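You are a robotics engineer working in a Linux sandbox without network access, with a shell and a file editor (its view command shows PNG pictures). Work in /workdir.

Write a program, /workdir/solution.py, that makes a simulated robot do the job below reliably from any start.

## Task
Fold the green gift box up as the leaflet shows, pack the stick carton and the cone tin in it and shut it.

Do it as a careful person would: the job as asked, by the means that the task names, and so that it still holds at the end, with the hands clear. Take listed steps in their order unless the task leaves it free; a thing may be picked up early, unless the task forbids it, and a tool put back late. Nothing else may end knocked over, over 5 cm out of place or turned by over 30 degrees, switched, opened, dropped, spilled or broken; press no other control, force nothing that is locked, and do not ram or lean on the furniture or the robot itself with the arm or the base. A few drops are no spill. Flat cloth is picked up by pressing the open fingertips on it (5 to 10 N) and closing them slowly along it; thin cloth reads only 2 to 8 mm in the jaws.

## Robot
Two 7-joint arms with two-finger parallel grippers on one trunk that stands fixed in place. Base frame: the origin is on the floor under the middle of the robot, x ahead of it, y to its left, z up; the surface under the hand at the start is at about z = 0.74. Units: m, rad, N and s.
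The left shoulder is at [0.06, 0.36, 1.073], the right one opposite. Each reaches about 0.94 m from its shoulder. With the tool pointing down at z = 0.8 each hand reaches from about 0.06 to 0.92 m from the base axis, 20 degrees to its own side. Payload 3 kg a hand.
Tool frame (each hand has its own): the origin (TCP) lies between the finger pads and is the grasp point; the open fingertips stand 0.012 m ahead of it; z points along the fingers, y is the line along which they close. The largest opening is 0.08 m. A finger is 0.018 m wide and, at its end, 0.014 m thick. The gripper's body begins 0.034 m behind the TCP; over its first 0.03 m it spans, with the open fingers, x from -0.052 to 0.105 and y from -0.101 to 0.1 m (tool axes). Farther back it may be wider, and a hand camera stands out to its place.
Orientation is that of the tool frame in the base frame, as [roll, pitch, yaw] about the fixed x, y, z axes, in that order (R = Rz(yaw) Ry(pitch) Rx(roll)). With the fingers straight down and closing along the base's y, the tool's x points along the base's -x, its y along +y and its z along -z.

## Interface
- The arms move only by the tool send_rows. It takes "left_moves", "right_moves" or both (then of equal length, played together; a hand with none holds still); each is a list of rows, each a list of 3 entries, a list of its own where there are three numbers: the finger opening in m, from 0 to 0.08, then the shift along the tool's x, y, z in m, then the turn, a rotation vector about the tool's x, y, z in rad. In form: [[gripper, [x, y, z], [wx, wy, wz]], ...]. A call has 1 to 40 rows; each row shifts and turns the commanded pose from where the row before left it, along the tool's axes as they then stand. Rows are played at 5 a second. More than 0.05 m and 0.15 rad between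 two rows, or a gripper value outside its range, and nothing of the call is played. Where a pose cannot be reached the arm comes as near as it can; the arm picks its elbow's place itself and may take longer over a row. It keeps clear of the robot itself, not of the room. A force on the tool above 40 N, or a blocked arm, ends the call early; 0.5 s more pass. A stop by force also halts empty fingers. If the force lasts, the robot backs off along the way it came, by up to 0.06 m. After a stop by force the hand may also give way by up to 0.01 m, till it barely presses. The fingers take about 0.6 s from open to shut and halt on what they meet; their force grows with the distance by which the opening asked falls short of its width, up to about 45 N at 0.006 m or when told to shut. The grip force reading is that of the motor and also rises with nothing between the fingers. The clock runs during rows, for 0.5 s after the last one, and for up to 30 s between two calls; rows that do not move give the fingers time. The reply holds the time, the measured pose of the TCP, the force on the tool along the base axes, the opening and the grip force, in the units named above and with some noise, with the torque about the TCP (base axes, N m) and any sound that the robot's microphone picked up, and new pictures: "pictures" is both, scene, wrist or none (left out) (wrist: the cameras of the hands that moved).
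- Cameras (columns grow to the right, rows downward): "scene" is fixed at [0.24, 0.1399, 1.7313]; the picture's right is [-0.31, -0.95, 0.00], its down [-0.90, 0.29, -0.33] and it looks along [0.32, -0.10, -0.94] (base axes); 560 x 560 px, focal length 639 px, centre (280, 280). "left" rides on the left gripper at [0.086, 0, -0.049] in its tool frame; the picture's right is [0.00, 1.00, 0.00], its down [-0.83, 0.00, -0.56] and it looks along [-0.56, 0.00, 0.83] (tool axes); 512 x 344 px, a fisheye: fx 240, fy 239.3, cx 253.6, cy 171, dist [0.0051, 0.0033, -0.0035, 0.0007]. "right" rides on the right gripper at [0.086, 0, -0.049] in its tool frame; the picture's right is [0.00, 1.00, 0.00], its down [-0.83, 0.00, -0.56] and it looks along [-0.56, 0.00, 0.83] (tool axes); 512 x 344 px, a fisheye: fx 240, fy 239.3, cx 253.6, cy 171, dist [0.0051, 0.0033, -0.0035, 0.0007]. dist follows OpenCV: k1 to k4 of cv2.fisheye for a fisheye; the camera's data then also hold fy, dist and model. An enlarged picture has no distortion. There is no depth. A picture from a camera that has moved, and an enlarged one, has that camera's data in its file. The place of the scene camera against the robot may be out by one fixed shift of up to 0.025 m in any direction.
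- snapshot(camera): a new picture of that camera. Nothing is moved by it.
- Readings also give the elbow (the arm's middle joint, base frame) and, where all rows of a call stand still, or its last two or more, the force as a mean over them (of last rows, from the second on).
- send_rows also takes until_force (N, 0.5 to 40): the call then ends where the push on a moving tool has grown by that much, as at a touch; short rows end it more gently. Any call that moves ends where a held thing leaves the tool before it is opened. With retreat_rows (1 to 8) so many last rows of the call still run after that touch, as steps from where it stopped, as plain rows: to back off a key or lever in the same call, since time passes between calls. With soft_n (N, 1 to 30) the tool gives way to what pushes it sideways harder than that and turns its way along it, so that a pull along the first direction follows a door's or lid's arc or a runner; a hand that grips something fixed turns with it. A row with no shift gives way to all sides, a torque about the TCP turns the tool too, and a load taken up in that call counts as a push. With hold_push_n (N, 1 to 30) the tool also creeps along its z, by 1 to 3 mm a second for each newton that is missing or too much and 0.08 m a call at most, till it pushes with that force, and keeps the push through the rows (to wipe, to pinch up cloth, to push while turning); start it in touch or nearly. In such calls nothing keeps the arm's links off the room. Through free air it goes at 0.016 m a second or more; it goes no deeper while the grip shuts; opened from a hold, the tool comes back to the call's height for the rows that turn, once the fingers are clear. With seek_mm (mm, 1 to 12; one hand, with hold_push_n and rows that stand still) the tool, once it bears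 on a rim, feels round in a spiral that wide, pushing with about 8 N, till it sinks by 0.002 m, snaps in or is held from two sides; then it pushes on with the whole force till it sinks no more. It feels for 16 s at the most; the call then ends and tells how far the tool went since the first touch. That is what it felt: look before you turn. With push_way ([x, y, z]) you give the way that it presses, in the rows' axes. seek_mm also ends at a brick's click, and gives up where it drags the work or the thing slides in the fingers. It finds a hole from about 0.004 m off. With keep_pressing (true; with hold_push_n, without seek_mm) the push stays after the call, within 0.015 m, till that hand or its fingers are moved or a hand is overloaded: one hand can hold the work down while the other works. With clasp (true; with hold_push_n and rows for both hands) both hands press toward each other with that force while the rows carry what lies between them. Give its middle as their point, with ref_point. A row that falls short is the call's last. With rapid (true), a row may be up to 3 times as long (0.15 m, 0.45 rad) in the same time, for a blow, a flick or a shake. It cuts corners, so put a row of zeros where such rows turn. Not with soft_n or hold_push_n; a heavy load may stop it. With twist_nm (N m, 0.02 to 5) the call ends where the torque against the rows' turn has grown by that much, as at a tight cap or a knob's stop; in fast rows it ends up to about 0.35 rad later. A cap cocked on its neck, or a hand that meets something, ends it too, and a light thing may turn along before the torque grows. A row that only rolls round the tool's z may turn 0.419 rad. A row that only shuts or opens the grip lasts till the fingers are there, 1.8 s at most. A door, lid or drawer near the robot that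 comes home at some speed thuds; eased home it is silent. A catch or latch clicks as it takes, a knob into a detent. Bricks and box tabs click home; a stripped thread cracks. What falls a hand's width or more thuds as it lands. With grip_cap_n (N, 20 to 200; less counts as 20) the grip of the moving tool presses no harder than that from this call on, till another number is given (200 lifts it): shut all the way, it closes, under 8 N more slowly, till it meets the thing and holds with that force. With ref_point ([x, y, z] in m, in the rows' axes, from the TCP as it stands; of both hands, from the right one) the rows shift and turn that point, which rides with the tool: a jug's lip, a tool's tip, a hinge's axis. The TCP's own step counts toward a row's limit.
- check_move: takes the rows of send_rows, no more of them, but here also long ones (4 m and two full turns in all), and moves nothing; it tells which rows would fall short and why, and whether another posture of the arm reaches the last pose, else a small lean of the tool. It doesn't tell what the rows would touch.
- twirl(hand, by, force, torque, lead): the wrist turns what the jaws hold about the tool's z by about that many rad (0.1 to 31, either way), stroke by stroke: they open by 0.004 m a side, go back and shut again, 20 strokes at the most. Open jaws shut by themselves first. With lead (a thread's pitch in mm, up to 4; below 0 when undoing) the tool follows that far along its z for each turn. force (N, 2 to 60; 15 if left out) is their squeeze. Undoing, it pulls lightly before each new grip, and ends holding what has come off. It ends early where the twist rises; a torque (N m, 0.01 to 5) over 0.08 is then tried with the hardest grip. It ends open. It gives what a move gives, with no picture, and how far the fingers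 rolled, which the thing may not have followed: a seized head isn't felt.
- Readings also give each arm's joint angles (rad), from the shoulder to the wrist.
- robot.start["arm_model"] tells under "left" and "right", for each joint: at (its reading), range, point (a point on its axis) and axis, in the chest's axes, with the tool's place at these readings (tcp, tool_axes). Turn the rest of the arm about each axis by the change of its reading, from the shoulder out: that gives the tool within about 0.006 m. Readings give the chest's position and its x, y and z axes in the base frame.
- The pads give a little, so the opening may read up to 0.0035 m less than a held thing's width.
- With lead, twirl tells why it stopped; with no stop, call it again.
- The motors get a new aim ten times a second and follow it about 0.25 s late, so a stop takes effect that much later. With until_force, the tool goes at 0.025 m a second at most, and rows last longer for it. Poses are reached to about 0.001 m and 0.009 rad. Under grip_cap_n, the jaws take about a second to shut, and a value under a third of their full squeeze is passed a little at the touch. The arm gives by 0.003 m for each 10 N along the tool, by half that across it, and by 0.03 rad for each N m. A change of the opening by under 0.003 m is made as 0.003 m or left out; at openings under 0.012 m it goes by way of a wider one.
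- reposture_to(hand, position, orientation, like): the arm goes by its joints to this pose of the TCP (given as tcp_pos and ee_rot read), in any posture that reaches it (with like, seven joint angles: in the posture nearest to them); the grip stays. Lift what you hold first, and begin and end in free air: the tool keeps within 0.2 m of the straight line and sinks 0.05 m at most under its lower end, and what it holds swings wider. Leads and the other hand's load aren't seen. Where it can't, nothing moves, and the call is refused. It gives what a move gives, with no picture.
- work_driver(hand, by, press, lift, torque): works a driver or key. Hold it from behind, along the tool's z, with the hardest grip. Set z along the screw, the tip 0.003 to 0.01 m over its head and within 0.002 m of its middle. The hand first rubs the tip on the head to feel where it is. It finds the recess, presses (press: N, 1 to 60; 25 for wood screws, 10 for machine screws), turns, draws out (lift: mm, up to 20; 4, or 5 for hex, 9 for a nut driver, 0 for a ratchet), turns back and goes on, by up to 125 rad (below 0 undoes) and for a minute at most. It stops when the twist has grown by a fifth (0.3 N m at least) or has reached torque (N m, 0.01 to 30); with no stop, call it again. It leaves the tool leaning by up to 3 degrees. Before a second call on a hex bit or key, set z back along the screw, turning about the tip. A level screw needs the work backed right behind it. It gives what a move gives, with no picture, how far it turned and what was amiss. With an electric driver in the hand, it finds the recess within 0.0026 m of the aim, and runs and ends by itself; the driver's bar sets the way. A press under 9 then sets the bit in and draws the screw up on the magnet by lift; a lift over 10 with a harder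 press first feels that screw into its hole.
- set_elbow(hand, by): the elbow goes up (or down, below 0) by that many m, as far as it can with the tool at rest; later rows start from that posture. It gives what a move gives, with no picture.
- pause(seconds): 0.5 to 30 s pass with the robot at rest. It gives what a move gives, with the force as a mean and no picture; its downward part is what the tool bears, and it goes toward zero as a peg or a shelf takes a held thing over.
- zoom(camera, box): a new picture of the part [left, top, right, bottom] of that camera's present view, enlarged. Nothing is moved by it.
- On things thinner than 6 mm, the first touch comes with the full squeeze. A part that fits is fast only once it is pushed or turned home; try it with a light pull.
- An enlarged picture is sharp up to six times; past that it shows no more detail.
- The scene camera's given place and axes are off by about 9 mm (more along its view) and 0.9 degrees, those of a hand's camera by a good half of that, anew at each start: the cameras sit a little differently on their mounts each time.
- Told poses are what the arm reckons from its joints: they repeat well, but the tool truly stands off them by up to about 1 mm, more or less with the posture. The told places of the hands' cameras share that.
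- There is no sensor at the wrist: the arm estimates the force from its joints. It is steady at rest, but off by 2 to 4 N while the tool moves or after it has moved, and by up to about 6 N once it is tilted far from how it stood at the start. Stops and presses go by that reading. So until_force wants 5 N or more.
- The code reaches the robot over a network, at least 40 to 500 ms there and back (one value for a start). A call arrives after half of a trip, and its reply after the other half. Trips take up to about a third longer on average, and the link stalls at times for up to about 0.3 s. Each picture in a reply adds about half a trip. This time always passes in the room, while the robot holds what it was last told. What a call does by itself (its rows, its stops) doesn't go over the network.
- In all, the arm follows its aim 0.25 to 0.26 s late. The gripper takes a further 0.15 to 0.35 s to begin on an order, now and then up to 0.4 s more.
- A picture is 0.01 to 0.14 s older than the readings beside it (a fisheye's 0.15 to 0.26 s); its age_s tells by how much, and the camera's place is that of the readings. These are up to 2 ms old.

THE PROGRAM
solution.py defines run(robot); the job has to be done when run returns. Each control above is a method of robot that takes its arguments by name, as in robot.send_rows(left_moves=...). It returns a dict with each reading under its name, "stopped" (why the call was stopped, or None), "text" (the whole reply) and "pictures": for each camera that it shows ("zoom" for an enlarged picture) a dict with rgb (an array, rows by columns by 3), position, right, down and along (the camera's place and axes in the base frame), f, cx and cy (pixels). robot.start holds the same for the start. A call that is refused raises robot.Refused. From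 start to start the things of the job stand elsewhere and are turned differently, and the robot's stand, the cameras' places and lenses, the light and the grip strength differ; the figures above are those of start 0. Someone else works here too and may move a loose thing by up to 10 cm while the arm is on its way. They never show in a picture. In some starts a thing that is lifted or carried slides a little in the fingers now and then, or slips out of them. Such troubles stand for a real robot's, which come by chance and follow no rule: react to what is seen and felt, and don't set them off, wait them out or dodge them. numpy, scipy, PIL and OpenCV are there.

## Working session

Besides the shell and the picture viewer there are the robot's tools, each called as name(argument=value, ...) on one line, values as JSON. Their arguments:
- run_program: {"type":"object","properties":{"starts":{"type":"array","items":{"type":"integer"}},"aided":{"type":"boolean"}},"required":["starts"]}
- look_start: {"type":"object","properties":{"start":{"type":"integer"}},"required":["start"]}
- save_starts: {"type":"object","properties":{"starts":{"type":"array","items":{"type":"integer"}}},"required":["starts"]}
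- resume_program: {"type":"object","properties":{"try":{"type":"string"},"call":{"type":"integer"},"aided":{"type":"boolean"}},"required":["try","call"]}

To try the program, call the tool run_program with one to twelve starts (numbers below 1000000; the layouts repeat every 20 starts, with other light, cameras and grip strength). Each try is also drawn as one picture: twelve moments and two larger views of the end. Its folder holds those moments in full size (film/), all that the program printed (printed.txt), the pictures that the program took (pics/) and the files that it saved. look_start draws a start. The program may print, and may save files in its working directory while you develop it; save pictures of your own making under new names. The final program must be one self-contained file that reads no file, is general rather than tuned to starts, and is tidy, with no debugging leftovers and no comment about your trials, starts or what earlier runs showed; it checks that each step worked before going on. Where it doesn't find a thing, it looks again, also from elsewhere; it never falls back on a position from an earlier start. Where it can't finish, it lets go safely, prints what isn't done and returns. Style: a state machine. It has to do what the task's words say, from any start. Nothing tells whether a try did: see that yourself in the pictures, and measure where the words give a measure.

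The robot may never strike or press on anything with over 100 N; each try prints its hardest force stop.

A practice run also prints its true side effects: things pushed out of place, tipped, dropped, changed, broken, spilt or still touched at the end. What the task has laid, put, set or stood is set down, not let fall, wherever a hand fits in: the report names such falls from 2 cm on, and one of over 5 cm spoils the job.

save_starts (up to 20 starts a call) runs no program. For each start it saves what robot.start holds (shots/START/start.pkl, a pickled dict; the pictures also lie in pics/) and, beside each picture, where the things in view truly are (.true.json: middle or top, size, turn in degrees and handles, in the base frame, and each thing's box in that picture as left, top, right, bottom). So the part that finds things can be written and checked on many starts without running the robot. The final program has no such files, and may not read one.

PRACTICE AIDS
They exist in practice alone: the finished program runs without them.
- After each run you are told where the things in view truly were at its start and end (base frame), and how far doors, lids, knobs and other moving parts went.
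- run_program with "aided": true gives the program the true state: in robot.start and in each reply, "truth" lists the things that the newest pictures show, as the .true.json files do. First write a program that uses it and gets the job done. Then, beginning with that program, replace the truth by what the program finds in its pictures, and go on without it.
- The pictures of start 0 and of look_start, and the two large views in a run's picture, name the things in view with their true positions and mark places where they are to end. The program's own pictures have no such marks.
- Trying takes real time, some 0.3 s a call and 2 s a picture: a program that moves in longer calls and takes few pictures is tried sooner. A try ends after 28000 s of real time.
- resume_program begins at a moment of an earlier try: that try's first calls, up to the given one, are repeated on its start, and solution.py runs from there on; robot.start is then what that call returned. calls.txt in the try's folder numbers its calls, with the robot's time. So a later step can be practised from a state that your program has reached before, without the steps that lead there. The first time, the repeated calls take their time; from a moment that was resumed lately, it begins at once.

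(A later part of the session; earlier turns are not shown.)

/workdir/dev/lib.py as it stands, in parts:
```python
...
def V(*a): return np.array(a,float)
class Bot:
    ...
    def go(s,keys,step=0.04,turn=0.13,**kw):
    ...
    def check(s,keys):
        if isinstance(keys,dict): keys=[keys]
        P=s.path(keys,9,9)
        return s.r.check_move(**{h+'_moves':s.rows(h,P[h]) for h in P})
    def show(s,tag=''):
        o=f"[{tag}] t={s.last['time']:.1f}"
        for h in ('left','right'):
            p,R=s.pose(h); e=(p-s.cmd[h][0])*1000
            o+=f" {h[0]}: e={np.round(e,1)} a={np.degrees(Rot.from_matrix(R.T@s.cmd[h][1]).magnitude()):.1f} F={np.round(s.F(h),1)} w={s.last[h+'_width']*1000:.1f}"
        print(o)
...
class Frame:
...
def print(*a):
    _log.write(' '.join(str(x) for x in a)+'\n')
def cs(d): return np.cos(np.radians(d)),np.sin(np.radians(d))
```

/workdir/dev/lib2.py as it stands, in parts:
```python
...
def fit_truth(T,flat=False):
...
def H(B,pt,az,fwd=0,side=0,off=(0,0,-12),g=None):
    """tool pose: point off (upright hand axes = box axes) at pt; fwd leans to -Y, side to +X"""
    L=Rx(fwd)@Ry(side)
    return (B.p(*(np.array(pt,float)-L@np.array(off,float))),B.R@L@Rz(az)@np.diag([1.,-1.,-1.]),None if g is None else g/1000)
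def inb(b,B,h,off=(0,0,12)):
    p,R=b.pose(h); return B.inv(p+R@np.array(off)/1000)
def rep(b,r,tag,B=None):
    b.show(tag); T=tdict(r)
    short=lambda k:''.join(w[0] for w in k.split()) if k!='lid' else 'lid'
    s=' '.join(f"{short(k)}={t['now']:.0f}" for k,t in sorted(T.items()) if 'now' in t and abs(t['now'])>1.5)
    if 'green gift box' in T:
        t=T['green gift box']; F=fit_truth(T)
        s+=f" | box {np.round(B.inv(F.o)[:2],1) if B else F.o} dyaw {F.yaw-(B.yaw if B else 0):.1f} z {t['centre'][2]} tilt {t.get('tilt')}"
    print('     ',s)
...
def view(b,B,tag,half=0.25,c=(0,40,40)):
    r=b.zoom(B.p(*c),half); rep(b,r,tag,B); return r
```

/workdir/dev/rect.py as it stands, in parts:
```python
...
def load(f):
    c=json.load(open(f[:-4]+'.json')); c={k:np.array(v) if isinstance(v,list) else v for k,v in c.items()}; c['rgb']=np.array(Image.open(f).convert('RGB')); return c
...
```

View /workdir/tmp/sheet.png

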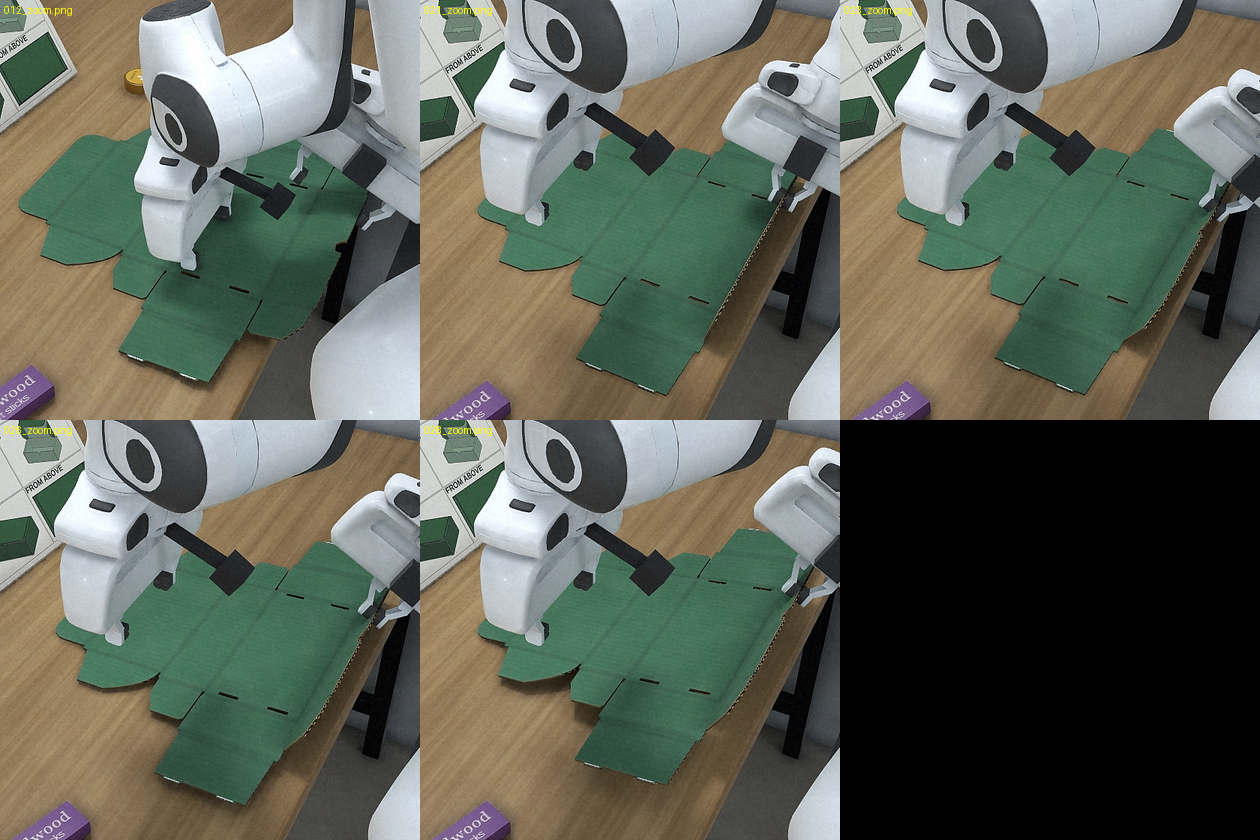

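```bash
cd /workdir; ls; ls dev; cat dev/lib.py dev/lib2.py dev/st.py dev/mk.sh dev/res.sh
```

```text
__pycache__
dev
pics
runs
shots
solution.py
start0
tmp
e1.py
e10.py
e11.py
e2.py
e3.py
e4.py
e5.py
e6.py
e7.py
e8.py
e9.py
lib.py
lib2.py
mk.sh
rect.py
res.sh
sheet.py
st.py
top.py
import numpy as np, cv2
from scipy.spatial.transform import Rotation as Rot
from PIL import Image
np.set_printoptions(precision=4, suppress=True, linewidth=160)
TZ=0.74
def Rx(d): return Rot.from_euler('x',d,degrees=True).as_matrix()
def Ry(d): return Rot.from_euler('y',d,degrees=True).as_matrix()
def Rz(d): return Rot.from_euler('z',d,degrees=True).as_matrix()
DOWN=np.diag([-1.,1.,-1.])
def V(*a): return np.array(a,float)
class Bot:
    def __init__(s,robot):
        s.r=robot; s.last=robot.start; s.cmd={}; s.g={}; s.T={}; s.n=0
        for h in ('left','right'):
            s.sync(h); s.g[h]=min(0.08,max(0,robot.start[h+'_width']))
        s.take(robot.start)
    def take(s,r):
        for t in r.get('truth',[]) or []:
            s.T[t['name'].replace('green gift box ','')]=t
    def pose(s,h):
        return np.array(s.last[h+'_tcp_pos']), Rot.from_euler('xyz',s.last[h+'_ee_rot']).as_matrix()
    def sync(s,h): s.cmd[h]=s.pose(h)
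    def F(s,h): return np.array(s.last[h+'_force'])
    def rows(s,h,poses):
        p,R=s.cmd[h]; out=[]
        for q,Q,g in poses:
            out.append([float(g),(R.T@(q-p)).tolist(),Rot.from_matrix(R.T@Q).as_rotvec().tolist()]); p,R=q,Q
        return out
    def path(s,keys,step=0.04,turn=0.13):
        """keys: list of dicts hand->(p,R,g)"""
        cur={h:(*s.cmd[h],s.g[h]) for h in s.cmd}
        hs=[h for h in ('left','right') if any(h in k for k in keys)]
        out={h:[] for h in hs}
        for k in keys:
            n=k.get('n',1); tg={}
            for h in hs:
                t=k.get(h,cur[h]); t=tuple(t[i] if i<len(t) and t[i] is not None else cur[h][i] for i in range(3)); tg[h]=t
                n=max(n,int(np.ceil(np.linalg.norm(t[0]-cur[h][0])/k.get('step',step)-1e-6)),int(np.ceil(Rot.from_matrix(cur[h][1].T@t[1]).magnitude()/turn-1e-6)))
            for h in hs:
                a,b=cur[h],tg[h]; w=Rot.from_matrix(a[1].T@b[1]).as_rotvec()
                for i in range(1,n+1):
                    out[h].append((a[0]+(b[0]-a[0])*i/n,a[1]@Rot.from_rotvec(w*i/n).as_matrix(),b[2]))
                cur[h]=b
        return out
    def go(s,keys,step=0.04,turn=0.13,**kw):
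        if isinstance(keys,dict): keys=[keys]
        P=s.path(keys,step,turn); n=len(next(iter(P.values())))
        for i in range(0,n,40):
            a={h+'_moves':s.rows(h,P[h][i:i+40]) for h in P}
            r=s.r.send_rows(**a,**kw); s.last=r; s.take(r); s.n+=1
            for h in P:
                q=P[h][i:i+40][-1]; s.cmd[h]=q[:2]; s.g[h]=q[2]
            ex=s.notes(r)
            if ex: print('NOTE',ex[:400])
            if r['stopped'] or 'short' in ex or 'ended' in ex:
                for h in P: s.sync(h)
                break
        return r
    def notes(s,r):
        return ' | '.join(l for l in r['text'].split('\n') if l and not l.startswith(('time:','left_','right_','chest','left joints allow','right joints allow','stops so far')) and 'picture' not in l[:12])
    def check(s,keys):
        if isinstance(keys,dict): keys=[keys]
        P=s.path(keys,9,9)
        return s.r.check_move(**{h+'_moves':s.rows(h,P[h]) for h in P})
    def show(s,tag=''):
        o=f"[{tag}] t={s.last['time']:.1f}"
        for h in ('left','right'):
            p,R=s.pose(h); e=(p-s.cmd[h][0])*1000
            o+=f" {h[0]}: e={np.round(e,1)} a={np.degrees(Rot.from_matrix(R.T@s.cmd[h][1]).magnitude()):.1f} F={np.round(s.F(h),1)} w={s.last[h+'_width']*1000:.1f}"
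        print(o)
    def zoom(s,p,half,cam='scene'):
        c=s.r.start['pictures']['scene'] if 'scene' in (s.r.start.get('pictures') or {}) else s.scene()
        d=p-c['position']; z=d@c['along']; u=c['cx']+c['f']*(d@c['right'])/z; v=c['cy']+c['f']*(d@c['down'])/z; w=c['f']*half/z
        r=s.r.zoom(camera='scene',box=[int(max(0,u-w)),int(max(0,v-w)),int(min(560,u+w)),int(min(560,v+w))]); s.take(r); return r
    def scene(s):
        if not hasattr(s,'_sc'): s._sc=s.r.snapshot(camera='scene')['pictures']['scene']
        return s._sc
    def snap(s,cam='scene'):
        r=s.r.snapshot(camera=cam); s.take(r); return r
    def angles(s,r):
        print('   ang:',{t['name'].replace('green gift box ',''):t['now'] for t in r.get('truth',[]) if 'now' in t and abs(t['now'])>0.5}, [(t['centre'],t['yaw'],t.get('tilt')) for t in r.get('truth',[]) if t['name']=='green gift box'])
class Frame:
    def __init__(s,c,yaw): s.o=V(c[0],c[1],TZ); s.R=Rz(yaw); s.yaw=yaw
    def p(s,x,y,z): return s.o+s.R@V(x,y,z)/1000
    def inv(s,p): return s.R.T@(p-s.o)*1000
    def tool(s,cam_az,lean_az=0,lean=0):
        """fingers down, camera towards azimuth cam_az (box frame), then body leaning towards lean_az"""
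        R=Rz(cam_az)@np.diag([1.,-1.,-1.])
        ax=V(-np.sin(np.radians(lean_az)),np.cos(np.radians(lean_az)),0)
        return s.R@Rot.from_rotvec(ax*np.radians(lean)).as_matrix()@R
def boxframe(b):
    t=b.T['green gift box']; return Frame(t['centre'],t['yaw'])
def tip(p,R,off=(0,0,12)):
    return p-R@np.array(off)/1000
_log=open('log.txt','w',buffering=1)
def print(*a):
    _log.write(' '.join(str(x) for x in a)+'\n')
def cs(d): return np.cos(np.radians(d)),np.sin(np.radians(d))
# ---- dev additions
PIV={'front wall':(0,-56.5),'back wall':(0,56.5),'left outer wall':(-108.2,0),'right outer wall':(108.2,0),'green gift box':(0,0)}
FLATPIV={'lid':(0,117.7),'tuck flap':(0,227.5),'left wall top':(-169.4,0),'right wall top':(169.4,0),'left inner wall':(-176.1,0),'right inner wall':(176.1,0)}
def tdict(r): return {t['name'].replace('green gift box ',''):t for t in r.get('truth',[])}
def fit_truth(T,flat=False):
    P=dict(PIV); 
    if flat: P.update(FLATPIV)
    a=[];c=[]
    for k,v in P.items():
        if k in T: a.append(v); c.append((T[k].get('pivot') or T[k]['centre'])[:2])
    a=np.array(a)/1000; c=np.array(c)
    if len(a)<3: 
        t=T['green gift box']; return Frame(t['centre'],t['yaw'])
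    A=a-a.mean(0); C=c-c.mean(0); th=np.arctan2((A[:,0]*C[:,1]-A[:,1]*C[:,0]).sum(),(A*C).sum())
    R=np.array([[np.cos(th),-np.sin(th)],[np.sin(th),np.cos(th)]]); o=c.mean(0)-R@a.mean(0)
    return Frame(o,np.degrees(th))
def H(B,pt,az,fwd=0,side=0,off=(0,0,-12),g=None):
    """tool pose: point off (upright hand axes = box axes) at pt; fwd leans to -Y, side to +X"""
    L=Rx(fwd)@Ry(side)
    return (B.p(*(np.array(pt,float)-L@np.array(off,float))),B.R@L@Rz(az)@np.diag([1.,-1.,-1.]),None if g is None else g/1000)
def inb(b,B,h,off=(0,0,12)):
    p,R=b.pose(h); return B.inv(p+R@np.array(off)/1000)
def rep(b,r,tag,B=None):
    b.show(tag); T=tdict(r)
    short=lambda k:''.join(w[0] for w in k.split()) if k!='lid' else 'lid'
    s=' '.join(f"{short(k)}={t['now']:.0f}" for k,t in sorted(T.items()) if 'now' in t and abs(t['now'])>1.5)
    if 'green gift box' in T:
        t=T['green gift box']; F=fit_truth(T)
        s+=f" | box {np.round(B.inv(F.o)[:2],1) if B else F.o} dyaw {F.yaw-(B.yaw if B else 0):.1f} z {t['centre'][2]} tilt {t.get('tilt')}"
    print('     ',s)
def look(b,cam='scene',flat=False):
    r=b.snap(cam); return fit_truth(tdict(r),flat),r
def view(b,B,tag,half=0.25,c=(0,40,40)):
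    r=b.zoom(B.p(*c),half); rep(b,r,tag,B); return r
SG={'left':-1,'right':1}
def cage(b,B,G):
    def K(F,x,y,z): return {h:H(F,(s*x,y,z),-90,0,0,(-s*14,0,-12),0) for h,s in SG.items()}
    b.go([K(B,165,133,90),K(B,165,133,8),{**K(B,165,133,-1.5),'n':4},{'left':(None,),'n':1}]); b.show('table')
    z={h:inb(b,B,h)[2] for h in SG}; print(z); z=np.mean(list(z.values()))+0.9
    b.go([{**K(B,165,133,z),'n':1},{**K(B,127,123.5,z),'step':0.008}]); b.show('caged')
    n=int(np.ceil(max(np.linalg.norm(B.p(s*127,123,0)-G.p(s*127,123,0)) for s in (-1,1))/0.01))
    ks=[]
    for i in range(1,n+1):
        t=i/n; F=Frame(B.o+(G.o-B.o)*t,B.yaw+(G.yaw-B.yaw)*t); ks.append(K(F,127,123.5,z))
    b.go(ks); b.show('moved')
    b.go([{**K(G,140,127,z+1),'n':2},K(G,160,127,120)])
def pin(b,B,h,pt,az,fwd=0,side=0,g=60,depth=7):
    x,y=pt; z=3+9*abs(np.sin(np.radians(fwd)))
    b.go([{h:H(B,(x,y,100),az,fwd,side,g=g)},{h:H(B,(x,y,14),az,fwd,side,g=g)},{h:H(B,(x,y,z),az,fwd,side),'n':3},{h:H(B,(x,y,z-depth),az,fwd,side),'n':3}]); b.show('pin')
def unpin(b,h,up=0.014):
    p,R=b.cmd[h]; b.go({h:(p+V(0,0,up),R),'n':3})
def chk(b,tag,keys):
    r=b.check(keys); print('CHECK',tag,r['text'][:330].replace('\n',' | '))
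def hold(B,h,phi=90,r=44,X=60,side=20,g=None,d=0,up=0):
    s=SG[h]; c,sn=cs(phi)
    return H(B,(s*X,-56.5-r*c-d*sn,1.5+r*sn-d*c+up),90-90*s,90-phi,s*side,(0,0,0),g)
def front(b,B):
    b.go({'right':H(B,(150,-60,130),0,g=80),'left':H(B,(-40,35,100),-90,-10,g=80)})
    pin(b,B,'left',(-40,35),-90,fwd=-10,g=80,depth=9)
    h='right'
    b.go([{h:hold(B,h,65,100,d=25,g=80)},{h:hold(B,h,65,26,d=22)},{h:hold(B,h,65,27,d=14),'n':2},{h:hold(B,h,65,36,d=6),'n':2},{h:hold(B,h,65,44),'n':2}]); view(b,B,'under')
    r=b.go({h:(None,None,0.0),'n':6},pictures='wrist'); rep(b,r,'pinched',B); print(r['right_finger_force'])
    unpin(b,'left'); b.go({'left':H(B,(-160,100,150),-90)})
    r=b.go([{h:hold(B,h,a)} for a in (72,79,86,93,100,107,113,113)],pictures='wrist'); rep(b,r,'113',B)
    r=b.go([{h:hold(B,h,a)} for a in (106,99,93,90,90)],pictures='wrist'); rep(b,r,'90',B)
#!/bin/bash
cd /workdir/dev; cat lib.py lib2.py "$@" > ../solution.py; python3 -m py_compile ../solution.py
#!/bin/bash
cd /workdir; d=$(ls -d runs/* | sort | tail -1); cat $d/log.txt; python3 dev/sheet.py last "${1:-*zoom*}" "${2:-:}" ${3:-3} ${4:-420}
```

View /workdir/start0/pics/000_scene.png

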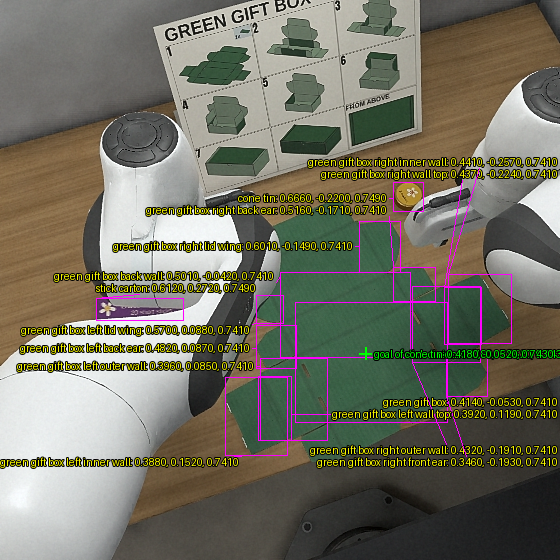

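```bash
cd /workdir; ls runs; ls runs/002*/pics | head -30; ls tmp; cat dev/e11.py; cat dev/sheet.py; python3 - <<'E'
import json
T=json.load(open('shots/3/pics/000_scene.true.json')) if False else None
import glob
print(glob.glob('shots/3/*'),glob.glob('shots/3/*/*'))
E
```

```text
002_start2
003_start4
004_start4
005_start4
006_start4
007_start4
008_start4
009_start4
010_start4
011_start4
012_start4
013_start2
014_start3
015_start3
016_start3
017_start3
018_start3
000_left.json
000_left.png
000_right.json
000_right.png
000_scene.json
000_scene.png
001_zoom.json
001_zoom.png
002_zoom.json
002_zoom.png
003_zoom.json
003_zoom.png
004_zoom.json
004_zoom.png
005_zoom.json
005_zoom.png
006_zoom.json
006_zoom.png
007_zoom.json
007_zoom.png
008_zoom.json
008_zoom.png
009_zoom.json
009_zoom.png
010_zoom.json
010_zoom.png
011_zoom.json
011_zoom.png
blank.png
geo.py
hand.png
hand.py
leaf.png
outl.py
r.png
scenes0.png
scenes12.png
scenes18.png
scenes6.png
sheet.png
tops.png
def run(robot):
    b=Bot(robot); B=fit_truth(b.T,True)
    front(b,B); h='right'
    for phi,up in ((75,0),(60,0),(60,30),(60,60)):
        b.go([{h:hold(B,h,phi,up=up),'step':0.01},{h:(None,),'n':2}],turn=0.06); r=view(b,B,f'tilt {phi} {up}',c=(0,90,40)); T=tdict(r)
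        print({k:np.round(B.inv(np.array(T[k]['pivot'])),0) for k in ('back wall','lid','tuck flap') if k in T})
import sys,glob
from PIL import Image,ImageDraw
run=sys.argv[1]; pat=sys.argv[2] if len(sys.argv)>2 else '*'
if run=='last': run=sorted(glob.glob('/workdir/runs/*'))[-1]
else: run=sorted(glob.glob('/workdir/runs/'+run+'*'))[-1]
fs=sorted(f for f in glob.glob(run+'/pics/'+pat+'.png') if '/000_' not in f)
if len(sys.argv)>3: fs=eval('fs['+sys.argv[3]+']')
cols=int(sys.argv[4]) if len(sys.argv)>4 else 3
w=int(sys.argv[5]) if len(sys.argv)>5 else 500
ims=[Image.open(f).convert('RGB') for f in fs]
ims=[i.resize((w,int(i.height*w/i.width)),Image.LANCZOS) for i in ims]
h=max(i.height for i in ims)
W=Image.new('RGB',(w*min(cols,len(ims)),h*((len(ims)+cols-1)//cols)))
for k,(i,f) in enumerate(zip(ims,fs)):
    ImageDraw.Draw(i).text((4,4),f.split('/')[-1],fill=(255,255,0)); W.paste(i,(w*(k%cols),h*(k//cols)))
W.save('/workdir/tmp/sheet.png'); print(run,len(fs),W.size)
['shots/3/start.pkl', 'shots/3/pics'] ['shots/3/pics/000_scene.png', 'shots/3/pics/000_left.json', 'shots/3/pics/000_left.png', 'shots/3/pics/000_scene.json', 'shots/3/pics/000_scene.true.json', 'shots/3/pics/000_right.true.json', 'shots/3/pics/000_right.png', 'shots/3/pics/000_left.true.json', 'shots/3/pics/000_right.json']
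```

View /workdir/tmp/leaf.png

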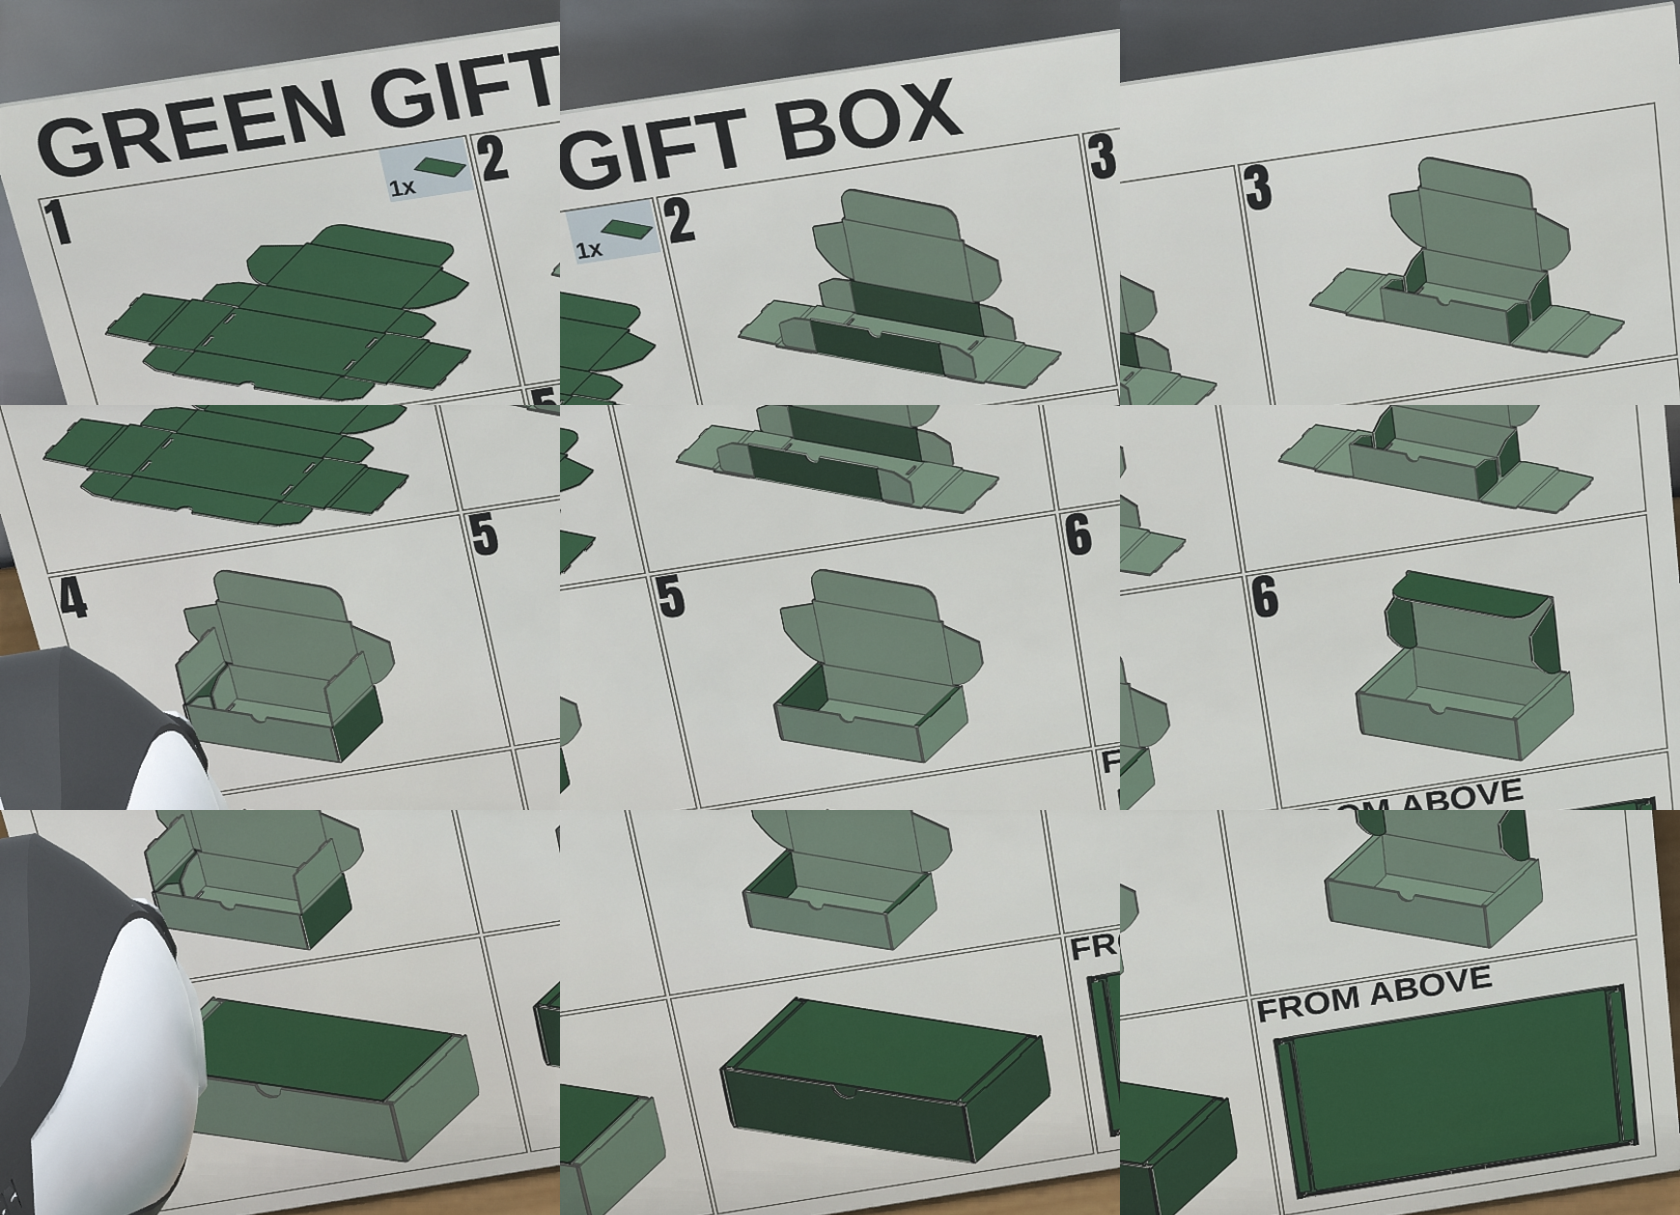

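```bash
cd /workdir; python3 - <<'E'
import json
T=json.load(open('shots/3/pics/000_scene.true.json'))
T=T if isinstance(T,list) else T.get('things',T)
for t in T: print({k:v for k,v in t.items() if k not in('box',)})
E
cat runs/018_start3/log.txt; cat runs/018_start3/printed.txt | tail -30
```

```text
{'name': 'green gift box', 'centre': [0.414, 0.024, 0.741], 'size': [0.216, 0.113, 0.003], 'yaw': -93.0, 'tilt': 0, 'foot_top_z': [0.74, 0.743]}
{'name': 'stick carton', 'centre': [0.451, 0.382, 0.749], 'size': [0.15, 0.036, 0.018], 'yaw': -108.0, 'tilt': 0, 'foot_top_z': [0.74, 0.758]}
{'name': 'green gift box inside', 'top': [0.418, 0.023, 0.743], 'size': [0.172, 0.086], 'yaw': -93.0}
{'name': 'cone tin', 'centre': [0.603, -0.231, 0.749], 'size': [0.05, 0.05, 0.018], 'yaw': 101.0, 'tilt': 0, 'foot_top_z': [0.74, 0.758]}
{'name': 'green gift box right lid wing', 'centre': [0.581, -0.104, 0.741], 'handles': [[0.591, -0.126, 0.741]], 'moves': 'turns', 'axis': [-1.0, 0.05, 0.0], 'pivot': [0.58, -0.082, 0.741], 'now': 0.0, 'shut_open': [90.0, 0.0]}
{'name': 'green gift box right back ear', 'centre': [0.493, -0.11, 0.741], 'handles': [[0.488, -0.13, 0.741]], 'moves': 'turns', 'axis': [-1.0, 0.05, 0.0], 'pivot': [0.496, -0.085, 0.741], 'now': 0.0, 'shut_open': [90.0, 0.0]}
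{'name': 'green gift box right outer wall', 'centre': [0.407, -0.115, 0.741], 'moves': 'turns', 'axis': [-1.0, 0.05, 0.0], 'pivot': [0.409, -0.084, 0.741], 'now': 0.0, 'shut_open': [90.0, 0.0]}
{'name': 'green gift box right wall top', 'centre': [0.405, -0.149, 0.741], 'moves': 'turns', 'axis': [-1.0, 0.05, 0.0], 'pivot': [0.406, -0.145, 0.741], 'now': 0.0, 'shut_open': [90.0, 0.0]}
{'name': 'green gift box lid', 'centre': [0.586, 0.015, 0.741], 'moves': 'turns', 'axis': [-0.05, -1.0, 0.0], 'pivot': [0.531, 0.018, 0.741], 'now': -0.0, 'shut_open': [90.0, 0.0]}
{'name': 'green gift box back wall', 'centre': [0.501, 0.019, 0.741], 'moves': 'turns', 'axis': [-0.05, -1.0, 0.0], 'pivot': [0.47, 0.021, 0.741], 'now': -0.0, 'shut_open': [90.0, 0.0]}
{'name': 'green gift box right inner wall', 'centre': [0.404, -0.182, 0.741], 'handles': [[0.403, -0.204, 0.741]], 'moves': 'turns', 'axis': [-1.0, 0.05, 0.0], 'pivot': [0.405, -0.152, 0.741], 'now': 0.0, 'shut_open': [90.0, 0.0]}
{'name': 'green gift box tuck flap', 'centre': [0.668, 0.011, 0.741], 'handles': [[0.687, 0.01, 0.741]], 'moves': 'turns', 'axis': [-0.05, -1.0, 0.0], 'pivot': [0.641, 0.012, 0.741], 'now': -0.0, 'shut_open': [90.0, 0.0]}
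{'name': 'green gift box left lid wing', 'centre': [0.593, 0.134, 0.741], 'handles': [[0.605, 0.155, 0.741]], 'moves': 'turns', 'axis': [1.0, -0.05, 0.0], 'pivot': [0.589, 0.112, 0.741], 'now': 0.0, 'shut_open': [90.0, 0.0]}
{'name': 'green gift box left back ear', 'centre': [0.506, 0.149, 0.741], 'handles': [[0.503, 0.169, 0.741]], 'moves': 'turns', 'axis': [1.0, -0.05, 0.0], 'pivot': [0.507, 0.124, 0.741], 'now': 0.0, 'shut_open': [90.0, 0.0]}
{'name': 'leaflet', 'centre': [0.818, -0.014, 0.873], 'size': [0.42, 0.193, 0.265], 'yaw': -94.0, 'tilt': 0, 'foot_top_z': [0.74, 1.005]}
{'name': 'green gift box left inner wall', 'centre': [0.424, 0.23, 0.741], 'handles': [[0.425, 0.252, 0.741]], 'moves': 'turns', 'axis': [1.0, -0.05, 0.0], 'pivot': [0.423, 0.2, 0.741], 'now': 0.0, 'shut_open': [90.0, 0.0]}
[pin] t=17.2 l: e=[0.1 0.9 8.9] a=0.5 F=[-6.6  5.  26.7] w=79.6 r: e=[-0.1 -0.5 -0.1] a=0.1 F=[-0.7  0.6  0.6] w=80.0
[under] t=22.8 l: e=[2.1 0.5 9.5] a=0.9 F=[-2.9  3.4 26.1] w=79.6 r: e=[-4.5 -1.8  1.4] a=0.7 F=[-5.1 -2.4 -1.1] w=80.0
      bw=4 fw=9 | box [0.8 2.4] dyaw 0.4 z 0.745 tilt 4
NOTE stopped in row 1 (left hand): the force on the tool passed its limit at 40 N (the readings are from after the stop); the commanded pose is now the measured one
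[pinched] t=24.6 l: e=[ 5.5  0.4 10.3] a=1.2 F=[ 0.5 -1.1 -0.3] w=79.6 r: e=[0. 0. 0.] a=0.0 F=[3.  3.4 4.6] w=7.4
      fw=45 | box [ 7.7 14.7] dyaw 2.2 z 0.741 tilt 0
31.7
NOTE stopped in row 7 (right hand): the force on the tool passed its limit at 40 N (the readings are from after the stop); the commanded pose is now the measured one
[113] t=30.6 l: e=[ 1.4  1.1 11.1] a=1.1 F=[-1.4  1.  -0.2] w=79.6 r: e=[0. 0. 0.] a=0.0 F=[3.7 1.2 8.3] w=5.9
      fw=78 | box [11.7 16.7] dyaw -1.0 z 0.741 tilt 0
NOTE stopped in row 3 (right hand): the force on the tool passed its limit at 54 N (the readings are from after the stop); the commanded pose is now the measured one
[90] t=32.2 l: e=[ 2.1  2.  10.7] a=1.1 F=[ 0.1 -0.3 -0.9] w=79.6 r: e=[0. 0. 0.] a=0.0 F=[1.5 1.3 1.6] w=2.7
      fw=101 | box [11.1  5. ] dyaw -0.6 z 0.742 tilt 0
NOTE stopped in row 10 (right hand): the force on the tool passed its limit at 42 N (the readings are from after the stop); the commanded pose is now the measured one
[tilt 75 0] t=35.1 l: e=[ 1.4  1.2 11.4] a=1.1 F=[-0.5 -1.4 -1.3] w=79.6 r: e=[0. 0. 0.] a=0.0 F=[0.1 2.3 4.4] w=2.7
      fw=75 | box [11.3  4.7] dyaw -0.5 z 0.742 tilt 0
{'back wall': array([12., 61.,  2.])}
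[tilt 60 0] t=38.0 l: e=[ 1.3  1.2 11.4] a=1.1 F=[ 1.4  0.3 -0.3] w=79.6 r: e=[-3.3 -0.8  9.7] a=0.8 F=[-9.7  1.3 31.1] w=2.7
      fw=57 | box [11.3  6. ] dyaw -0.6 z 0.742 tilt 0
{'back wall': array([12., 62.,  2.])}
[tilt 60 30] t=40.4 l: e=[ 1.8  1.2 11.2] a=1.1 F=[ 1.5  0.8 -0.1] w=79.6 r: e=[ 0.   0.3 -1. ] a=0.4 F=[ 1.3  1.2 -0.9] w=2.7
      fw=56 | box [10.4  7.1] dyaw -0.1 z 0.756 tilt 4
{'back wall': array([11., 63., 12.])}
[tilt 60 60] t=42.8 l: e=[ 1.7  1.2 11.2] a=1.1 F=[ 0.8  1.3 -2.1] w=79.6 r: e=[ 0.3  0.2 -0. ] a=0.4 F=[ 2.2  1.6 -0.3] w=2.7
      fw=51 | box [10.6  6.3] dyaw -0.1 z 0.781 tilt 9
{'back wall': array([11., 62., 32.])}
```

```bash
cd /workdir/dev; cat > st.py <<'E'
SG={'left':-1,'right':1}
def cage(b,B,G):
    def K(F,x,y,z): return {h:H(F,(s*x,y,z),-90,0,0,(-s*14,0,-12),0) for h,s in SG.items()}
    b.go([K(B,165,133,90),K(B,165,133,8),{**K(B,165,133,-1.5),'n':4},{'left':(None,),'n':1}]); b.show('table')
    z={h:inb(b,B,h)[2] for h in SG}; print(z); z=np.mean(list(z.values()))+0.9
    b.go([{**K(B,165,133,z),'n':1},{**K(B,127,123.5,z),'step':0.008}]); b.show('caged')
    n=int(np.ceil(max(np.linalg.norm(B.p(s*127,123,0)-G.p(s*127,123,0)) for s in (-1,1))/0.01))
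    ks=[]
    for i in range(1,n+1):
        t=i/n; F=Frame(B.o+(G.o-B.o)*t,B.yaw+(G.yaw-B.yaw)*t); ks.append(K(F,127,123.5,z))
    b.go(ks); b.show('moved')
    b.go([{**K(G,140,127,z+1),'n':2},K(G,160,127,120)])
def pin(b,B,h,pt,az,fwd=0,side=0,g=60,depth=7,high=100):
    x,y=pt; z=3+9*abs(np.sin(np.radians(fwd)))
    b.go([{h:H(B,(x,y,high),az,fwd,side,g=g)},{h:H(B,(x,y,14),az,fwd,side,g=g)},{h:H(B,(x,y,z),az,fwd,side),'n':3},{h:H(B,(x,y,z-depth),az,fwd,side),'n':3}]); b.show('pin')
def unpin(b,h,up=0.014):
    p,R=b.cmd[h]; b.go({h:(p+V(0,0,up),R),'n':3})
def chk(b,tag,keys):
    r=b.check(keys); print('CHECK',tag,r['text'][:330].replace('\n',' | '))
def hold(B,h,phi=90,r=44,X=50,side=20,g=None,d=0,up=0,dy=0):
    s=SG[h]; c,sn=cs(phi)
    return H(B,(s*X,dy-56.5-r*c-d*sn,1.5+r*sn-d*c+up),90-90*s,90-phi,s*side,(0,0,0),g)
def front(b,B):
    h='right'
    b.go({'right':H(B,(150,-60,130),0,g=80),'left':H(B,(-55,5,100),-90,-10,g=70)})
    pin(b,B,'left',(-55,5),-90,fwd=-10,g=70,depth=9)
    def ledge(phi,rad=56):
        c,s=cs(65-phi); return hold(B,h,65,rad*c-1.5*s-8,d=rad*s+1.5*c-40)
    r=b.go([{h:hold(B,h,65,100,d=25,g=80)},{h:hold(B,h,65,16,d=26)},{h:ledge(-6),'n':3},{h:(None,)}],pictures='wrist'); rep(b,r,'below',B)
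    r=b.go([{h:ledge(a)} for a in (0,6,12,18,24,24)],pictures='wrist'); rep(b,r,'24',B)
    r=b.go([{h:ledge(a,54)} for a in (32,40,48,56,64,64)],pictures='wrist'); rep(b,r,'64',B)
    r=b.go([{h:hold(B,h,65,44),'n':4},{h:(None,None,0.0),'n':6}],pictures='wrist'); rep(b,r,'pinched',B); print(r['right_finger_force'])
E
cat > e12.py <<'E'
def run(robot):
    b=Bot(robot); B=fit_truth(b.T,True); print(B.o,B.yaw)
    front(b,B); h='right'
    unpin(b,'left')
    b.go([{'left':H(B,(-70,30,90),-90,-10)},{'left':H(B,(-35,255,90),-90,-10)}])
    b.go([{h:hold(B,h,a,up=2)} for a in (65,72,79,86,90)])
    pin(b,B,'left',(-35,255),-90,fwd=-10,g=70,depth=9,high=80); view(b,B,'ready',c=(0,90,30))
    ks=[]
    for a in range(5,51,5):
        c,s=cs(a); ks.append({h:hold(B,h,90+a*0.4,up=2+113*s,dy=113*(1-c))})
    b.go(ks+[{h:(None,)}]); view(b,B,'tilted',c=(0,90,30))
    ks=[]
    for a in range(45,-1,-5):
        c,s=cs(a); ks.append({h:hold(B,h,90+a*0.4,up=2+113*s,dy=113*(1-c)+(50-a)*0.2)})
    b.go(ks+[{h:(None,)}]); view(b,B,'down',c=(0,90,30))
    for dy in (35,60,80,100):
        b.go([{h:hold(B,h,90,up=2,dy=dy),'step':0.008},{h:(None,)}]); r=view(b,B,f'tent {dy}',c=(0,90,30))
E
./mk.sh st.py e12.py
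```

```text
(no output)
```

resume_program(try="017_start3", call=5, aided=true)

```text
start 3: the program ran to its end; ended at 54 s after 23 calls; force stops 1, the hardest at 40 N; side effects: none; picture: runs/019_start3/film.png
truly, at the start (base frame, m): green gift box middle [0.414, 0.024, 0.741], turned -93.0 degrees; stick carton middle [0.451, 0.382, 0.749], turned -108.0 degrees; green gift box inside top [0.418, 0.023, 0.743], turned -93.0 degrees; cone tin middle [0.603, -0.231, 0.749], turned 101.0 degrees; green gift box right lid wing middle [0.581, -0.104, 0.741], turned to 0.0 degrees (shut 90.0, open 0.0); green gift box right back ear middle [0.493, -0.11, 0.741], turned to 0.0 degrees (shut 90.0, open 0.0); green gift box right outer wall middle [0.407, -0.115, 0.741], turned to 0.0 degrees (shut 90.0, open 0.0); green gift box right wall top middle [0.405, -0.149, 0.741], turned to 0.0 degrees (shut 90.0, open 0.0); green gift box lid middle [0.586, 0.015, 0.741], turned to -0.0 degrees (shut 90.0, open 0.0); green gift box back wall middle [0.501, 0.019, 0.741], turned to -0.0 degrees (shut 90.0, open 0.0); green gift box right inner wall middle [0.404, -0.182, 0.741], turned to 0.0 degrees (shut 90.0, open 0.0); green gift box tuck flap middle [0.668, 0.011, 0.741], turned to -0.0 degrees (shut 90.0, open 0.0); green gift box left lid wing middle [0.593, 0.134, 0.741], turned to 0.0 degrees (shut 90.0, open 0.0); green gift box left back ear middle [0.506, 0.149, 0.741], turned to 0.0 degrees (shut 90.0, open 0.0); leaflet middle [0.818, -0.014, 0.873], turned -94.0 degrees; green gift box left inner wall middle [0.424, 0.23, 0.741], turned to 0.0 degrees (shut 90.0, open 0.0)
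truly, at the end (base frame, m): green gift box middle [0.343, 0.007, 0.741], turned -87.0 degrees; stick carton middle [0.451, 0.382, 0.749], turned -108.0 degrees; green gift box inside top [0.347, 0.007, 0.743], turned -87.0 degrees; cone tin middle [0.603, -0.231, 0.749], turned 101.0 degrees; green gift box tuck flap middle [0.597, 0.019, 0.742], turned to 0.0 degrees (shut 90.0, open 0.0); green gift box lid middle [0.515, 0.015, 0.742], turned to -0.0 degrees (shut 90.0, open 0.0); green gift box back wall middle [0.43, 0.011, 0.742], turned to 0.0 degrees (shut 90.0, open 0.0); green gift box right outer wall middle [0.349, -0.132, 0.742], turned to 0.1 degrees (shut 90.0, open 0.0); green gift box right back ear middle [0.435, -0.119, 0.742], turned to 0.4 degrees (shut 90.0, open 0.0); green gift box left lid wing middle [0.51, 0.135, 0.742], turned to 0.1 degrees (shut 90.0, open 0.0); green gift box right wall top middle [0.351, -0.166, 0.742], turned to 0.0 degrees (shut 90.0, open 0.0); green gift box front wall middle [0.256, 0.003, 0.742], turned to 0.0 degrees (shut 90.0, open 0.0); green gift box right front ear middle [0.263, -0.127, 0.742], turned to 0.0 degrees (shut 90.0, open 0.0); green gift box right inner wall middle [0.353, -0.199, 0.742], turned to 0.0 degrees (shut 90.0, open 0.0); green gift box right lid wing middle [0.521, -0.104, 0.742], turned to 0.0 degrees (shut 90.0, open 0.0); green gift box left back ear middle [0.422, 0.141, 0.742], turned to 0.3 degrees (shut 90.0, open 0.0)
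truly, parts that move: green gift box right lid wing turns from 90 (shut) to 0 (open) degrees: 0 at the start, 0 to 0 on the way, 0 at the end; green gift box right back ear turns from 90 (shut) to 0 (open) degrees: 0 at the start, 0 to 0.4 on the way, 0.4 at the end; green gift box right outer wall turns from 90 (shut) to 0 (open) degrees: 0 at the start, 0 to 0.1 on the way, 0.1 at the end; green gift box right wall top turns from 90 (shut) to 0 (open) degrees: 0 at the start, 0 to 0 on the way, 0 at the end; green gift box lid turns from 90 (shut) to 0 (open) degrees: -0 at the start, -0.1 to -0 on the way, -0 at the end; green gift box back wall turns from 90 (shut) to 0 (open) degrees: -0 at the start, -0 to 0.1 on the way, 0 at the end; green gift box right inner wall turns from 90 (shut) to 0 (open) degrees: 0 at the start, 0 to 0 on the way, 0 at the end; green gift box tuck flap turns from 90 (shut) to 0 (open) degrees: -0 at the start, -0 to -0 on the way, 0 at the end
```

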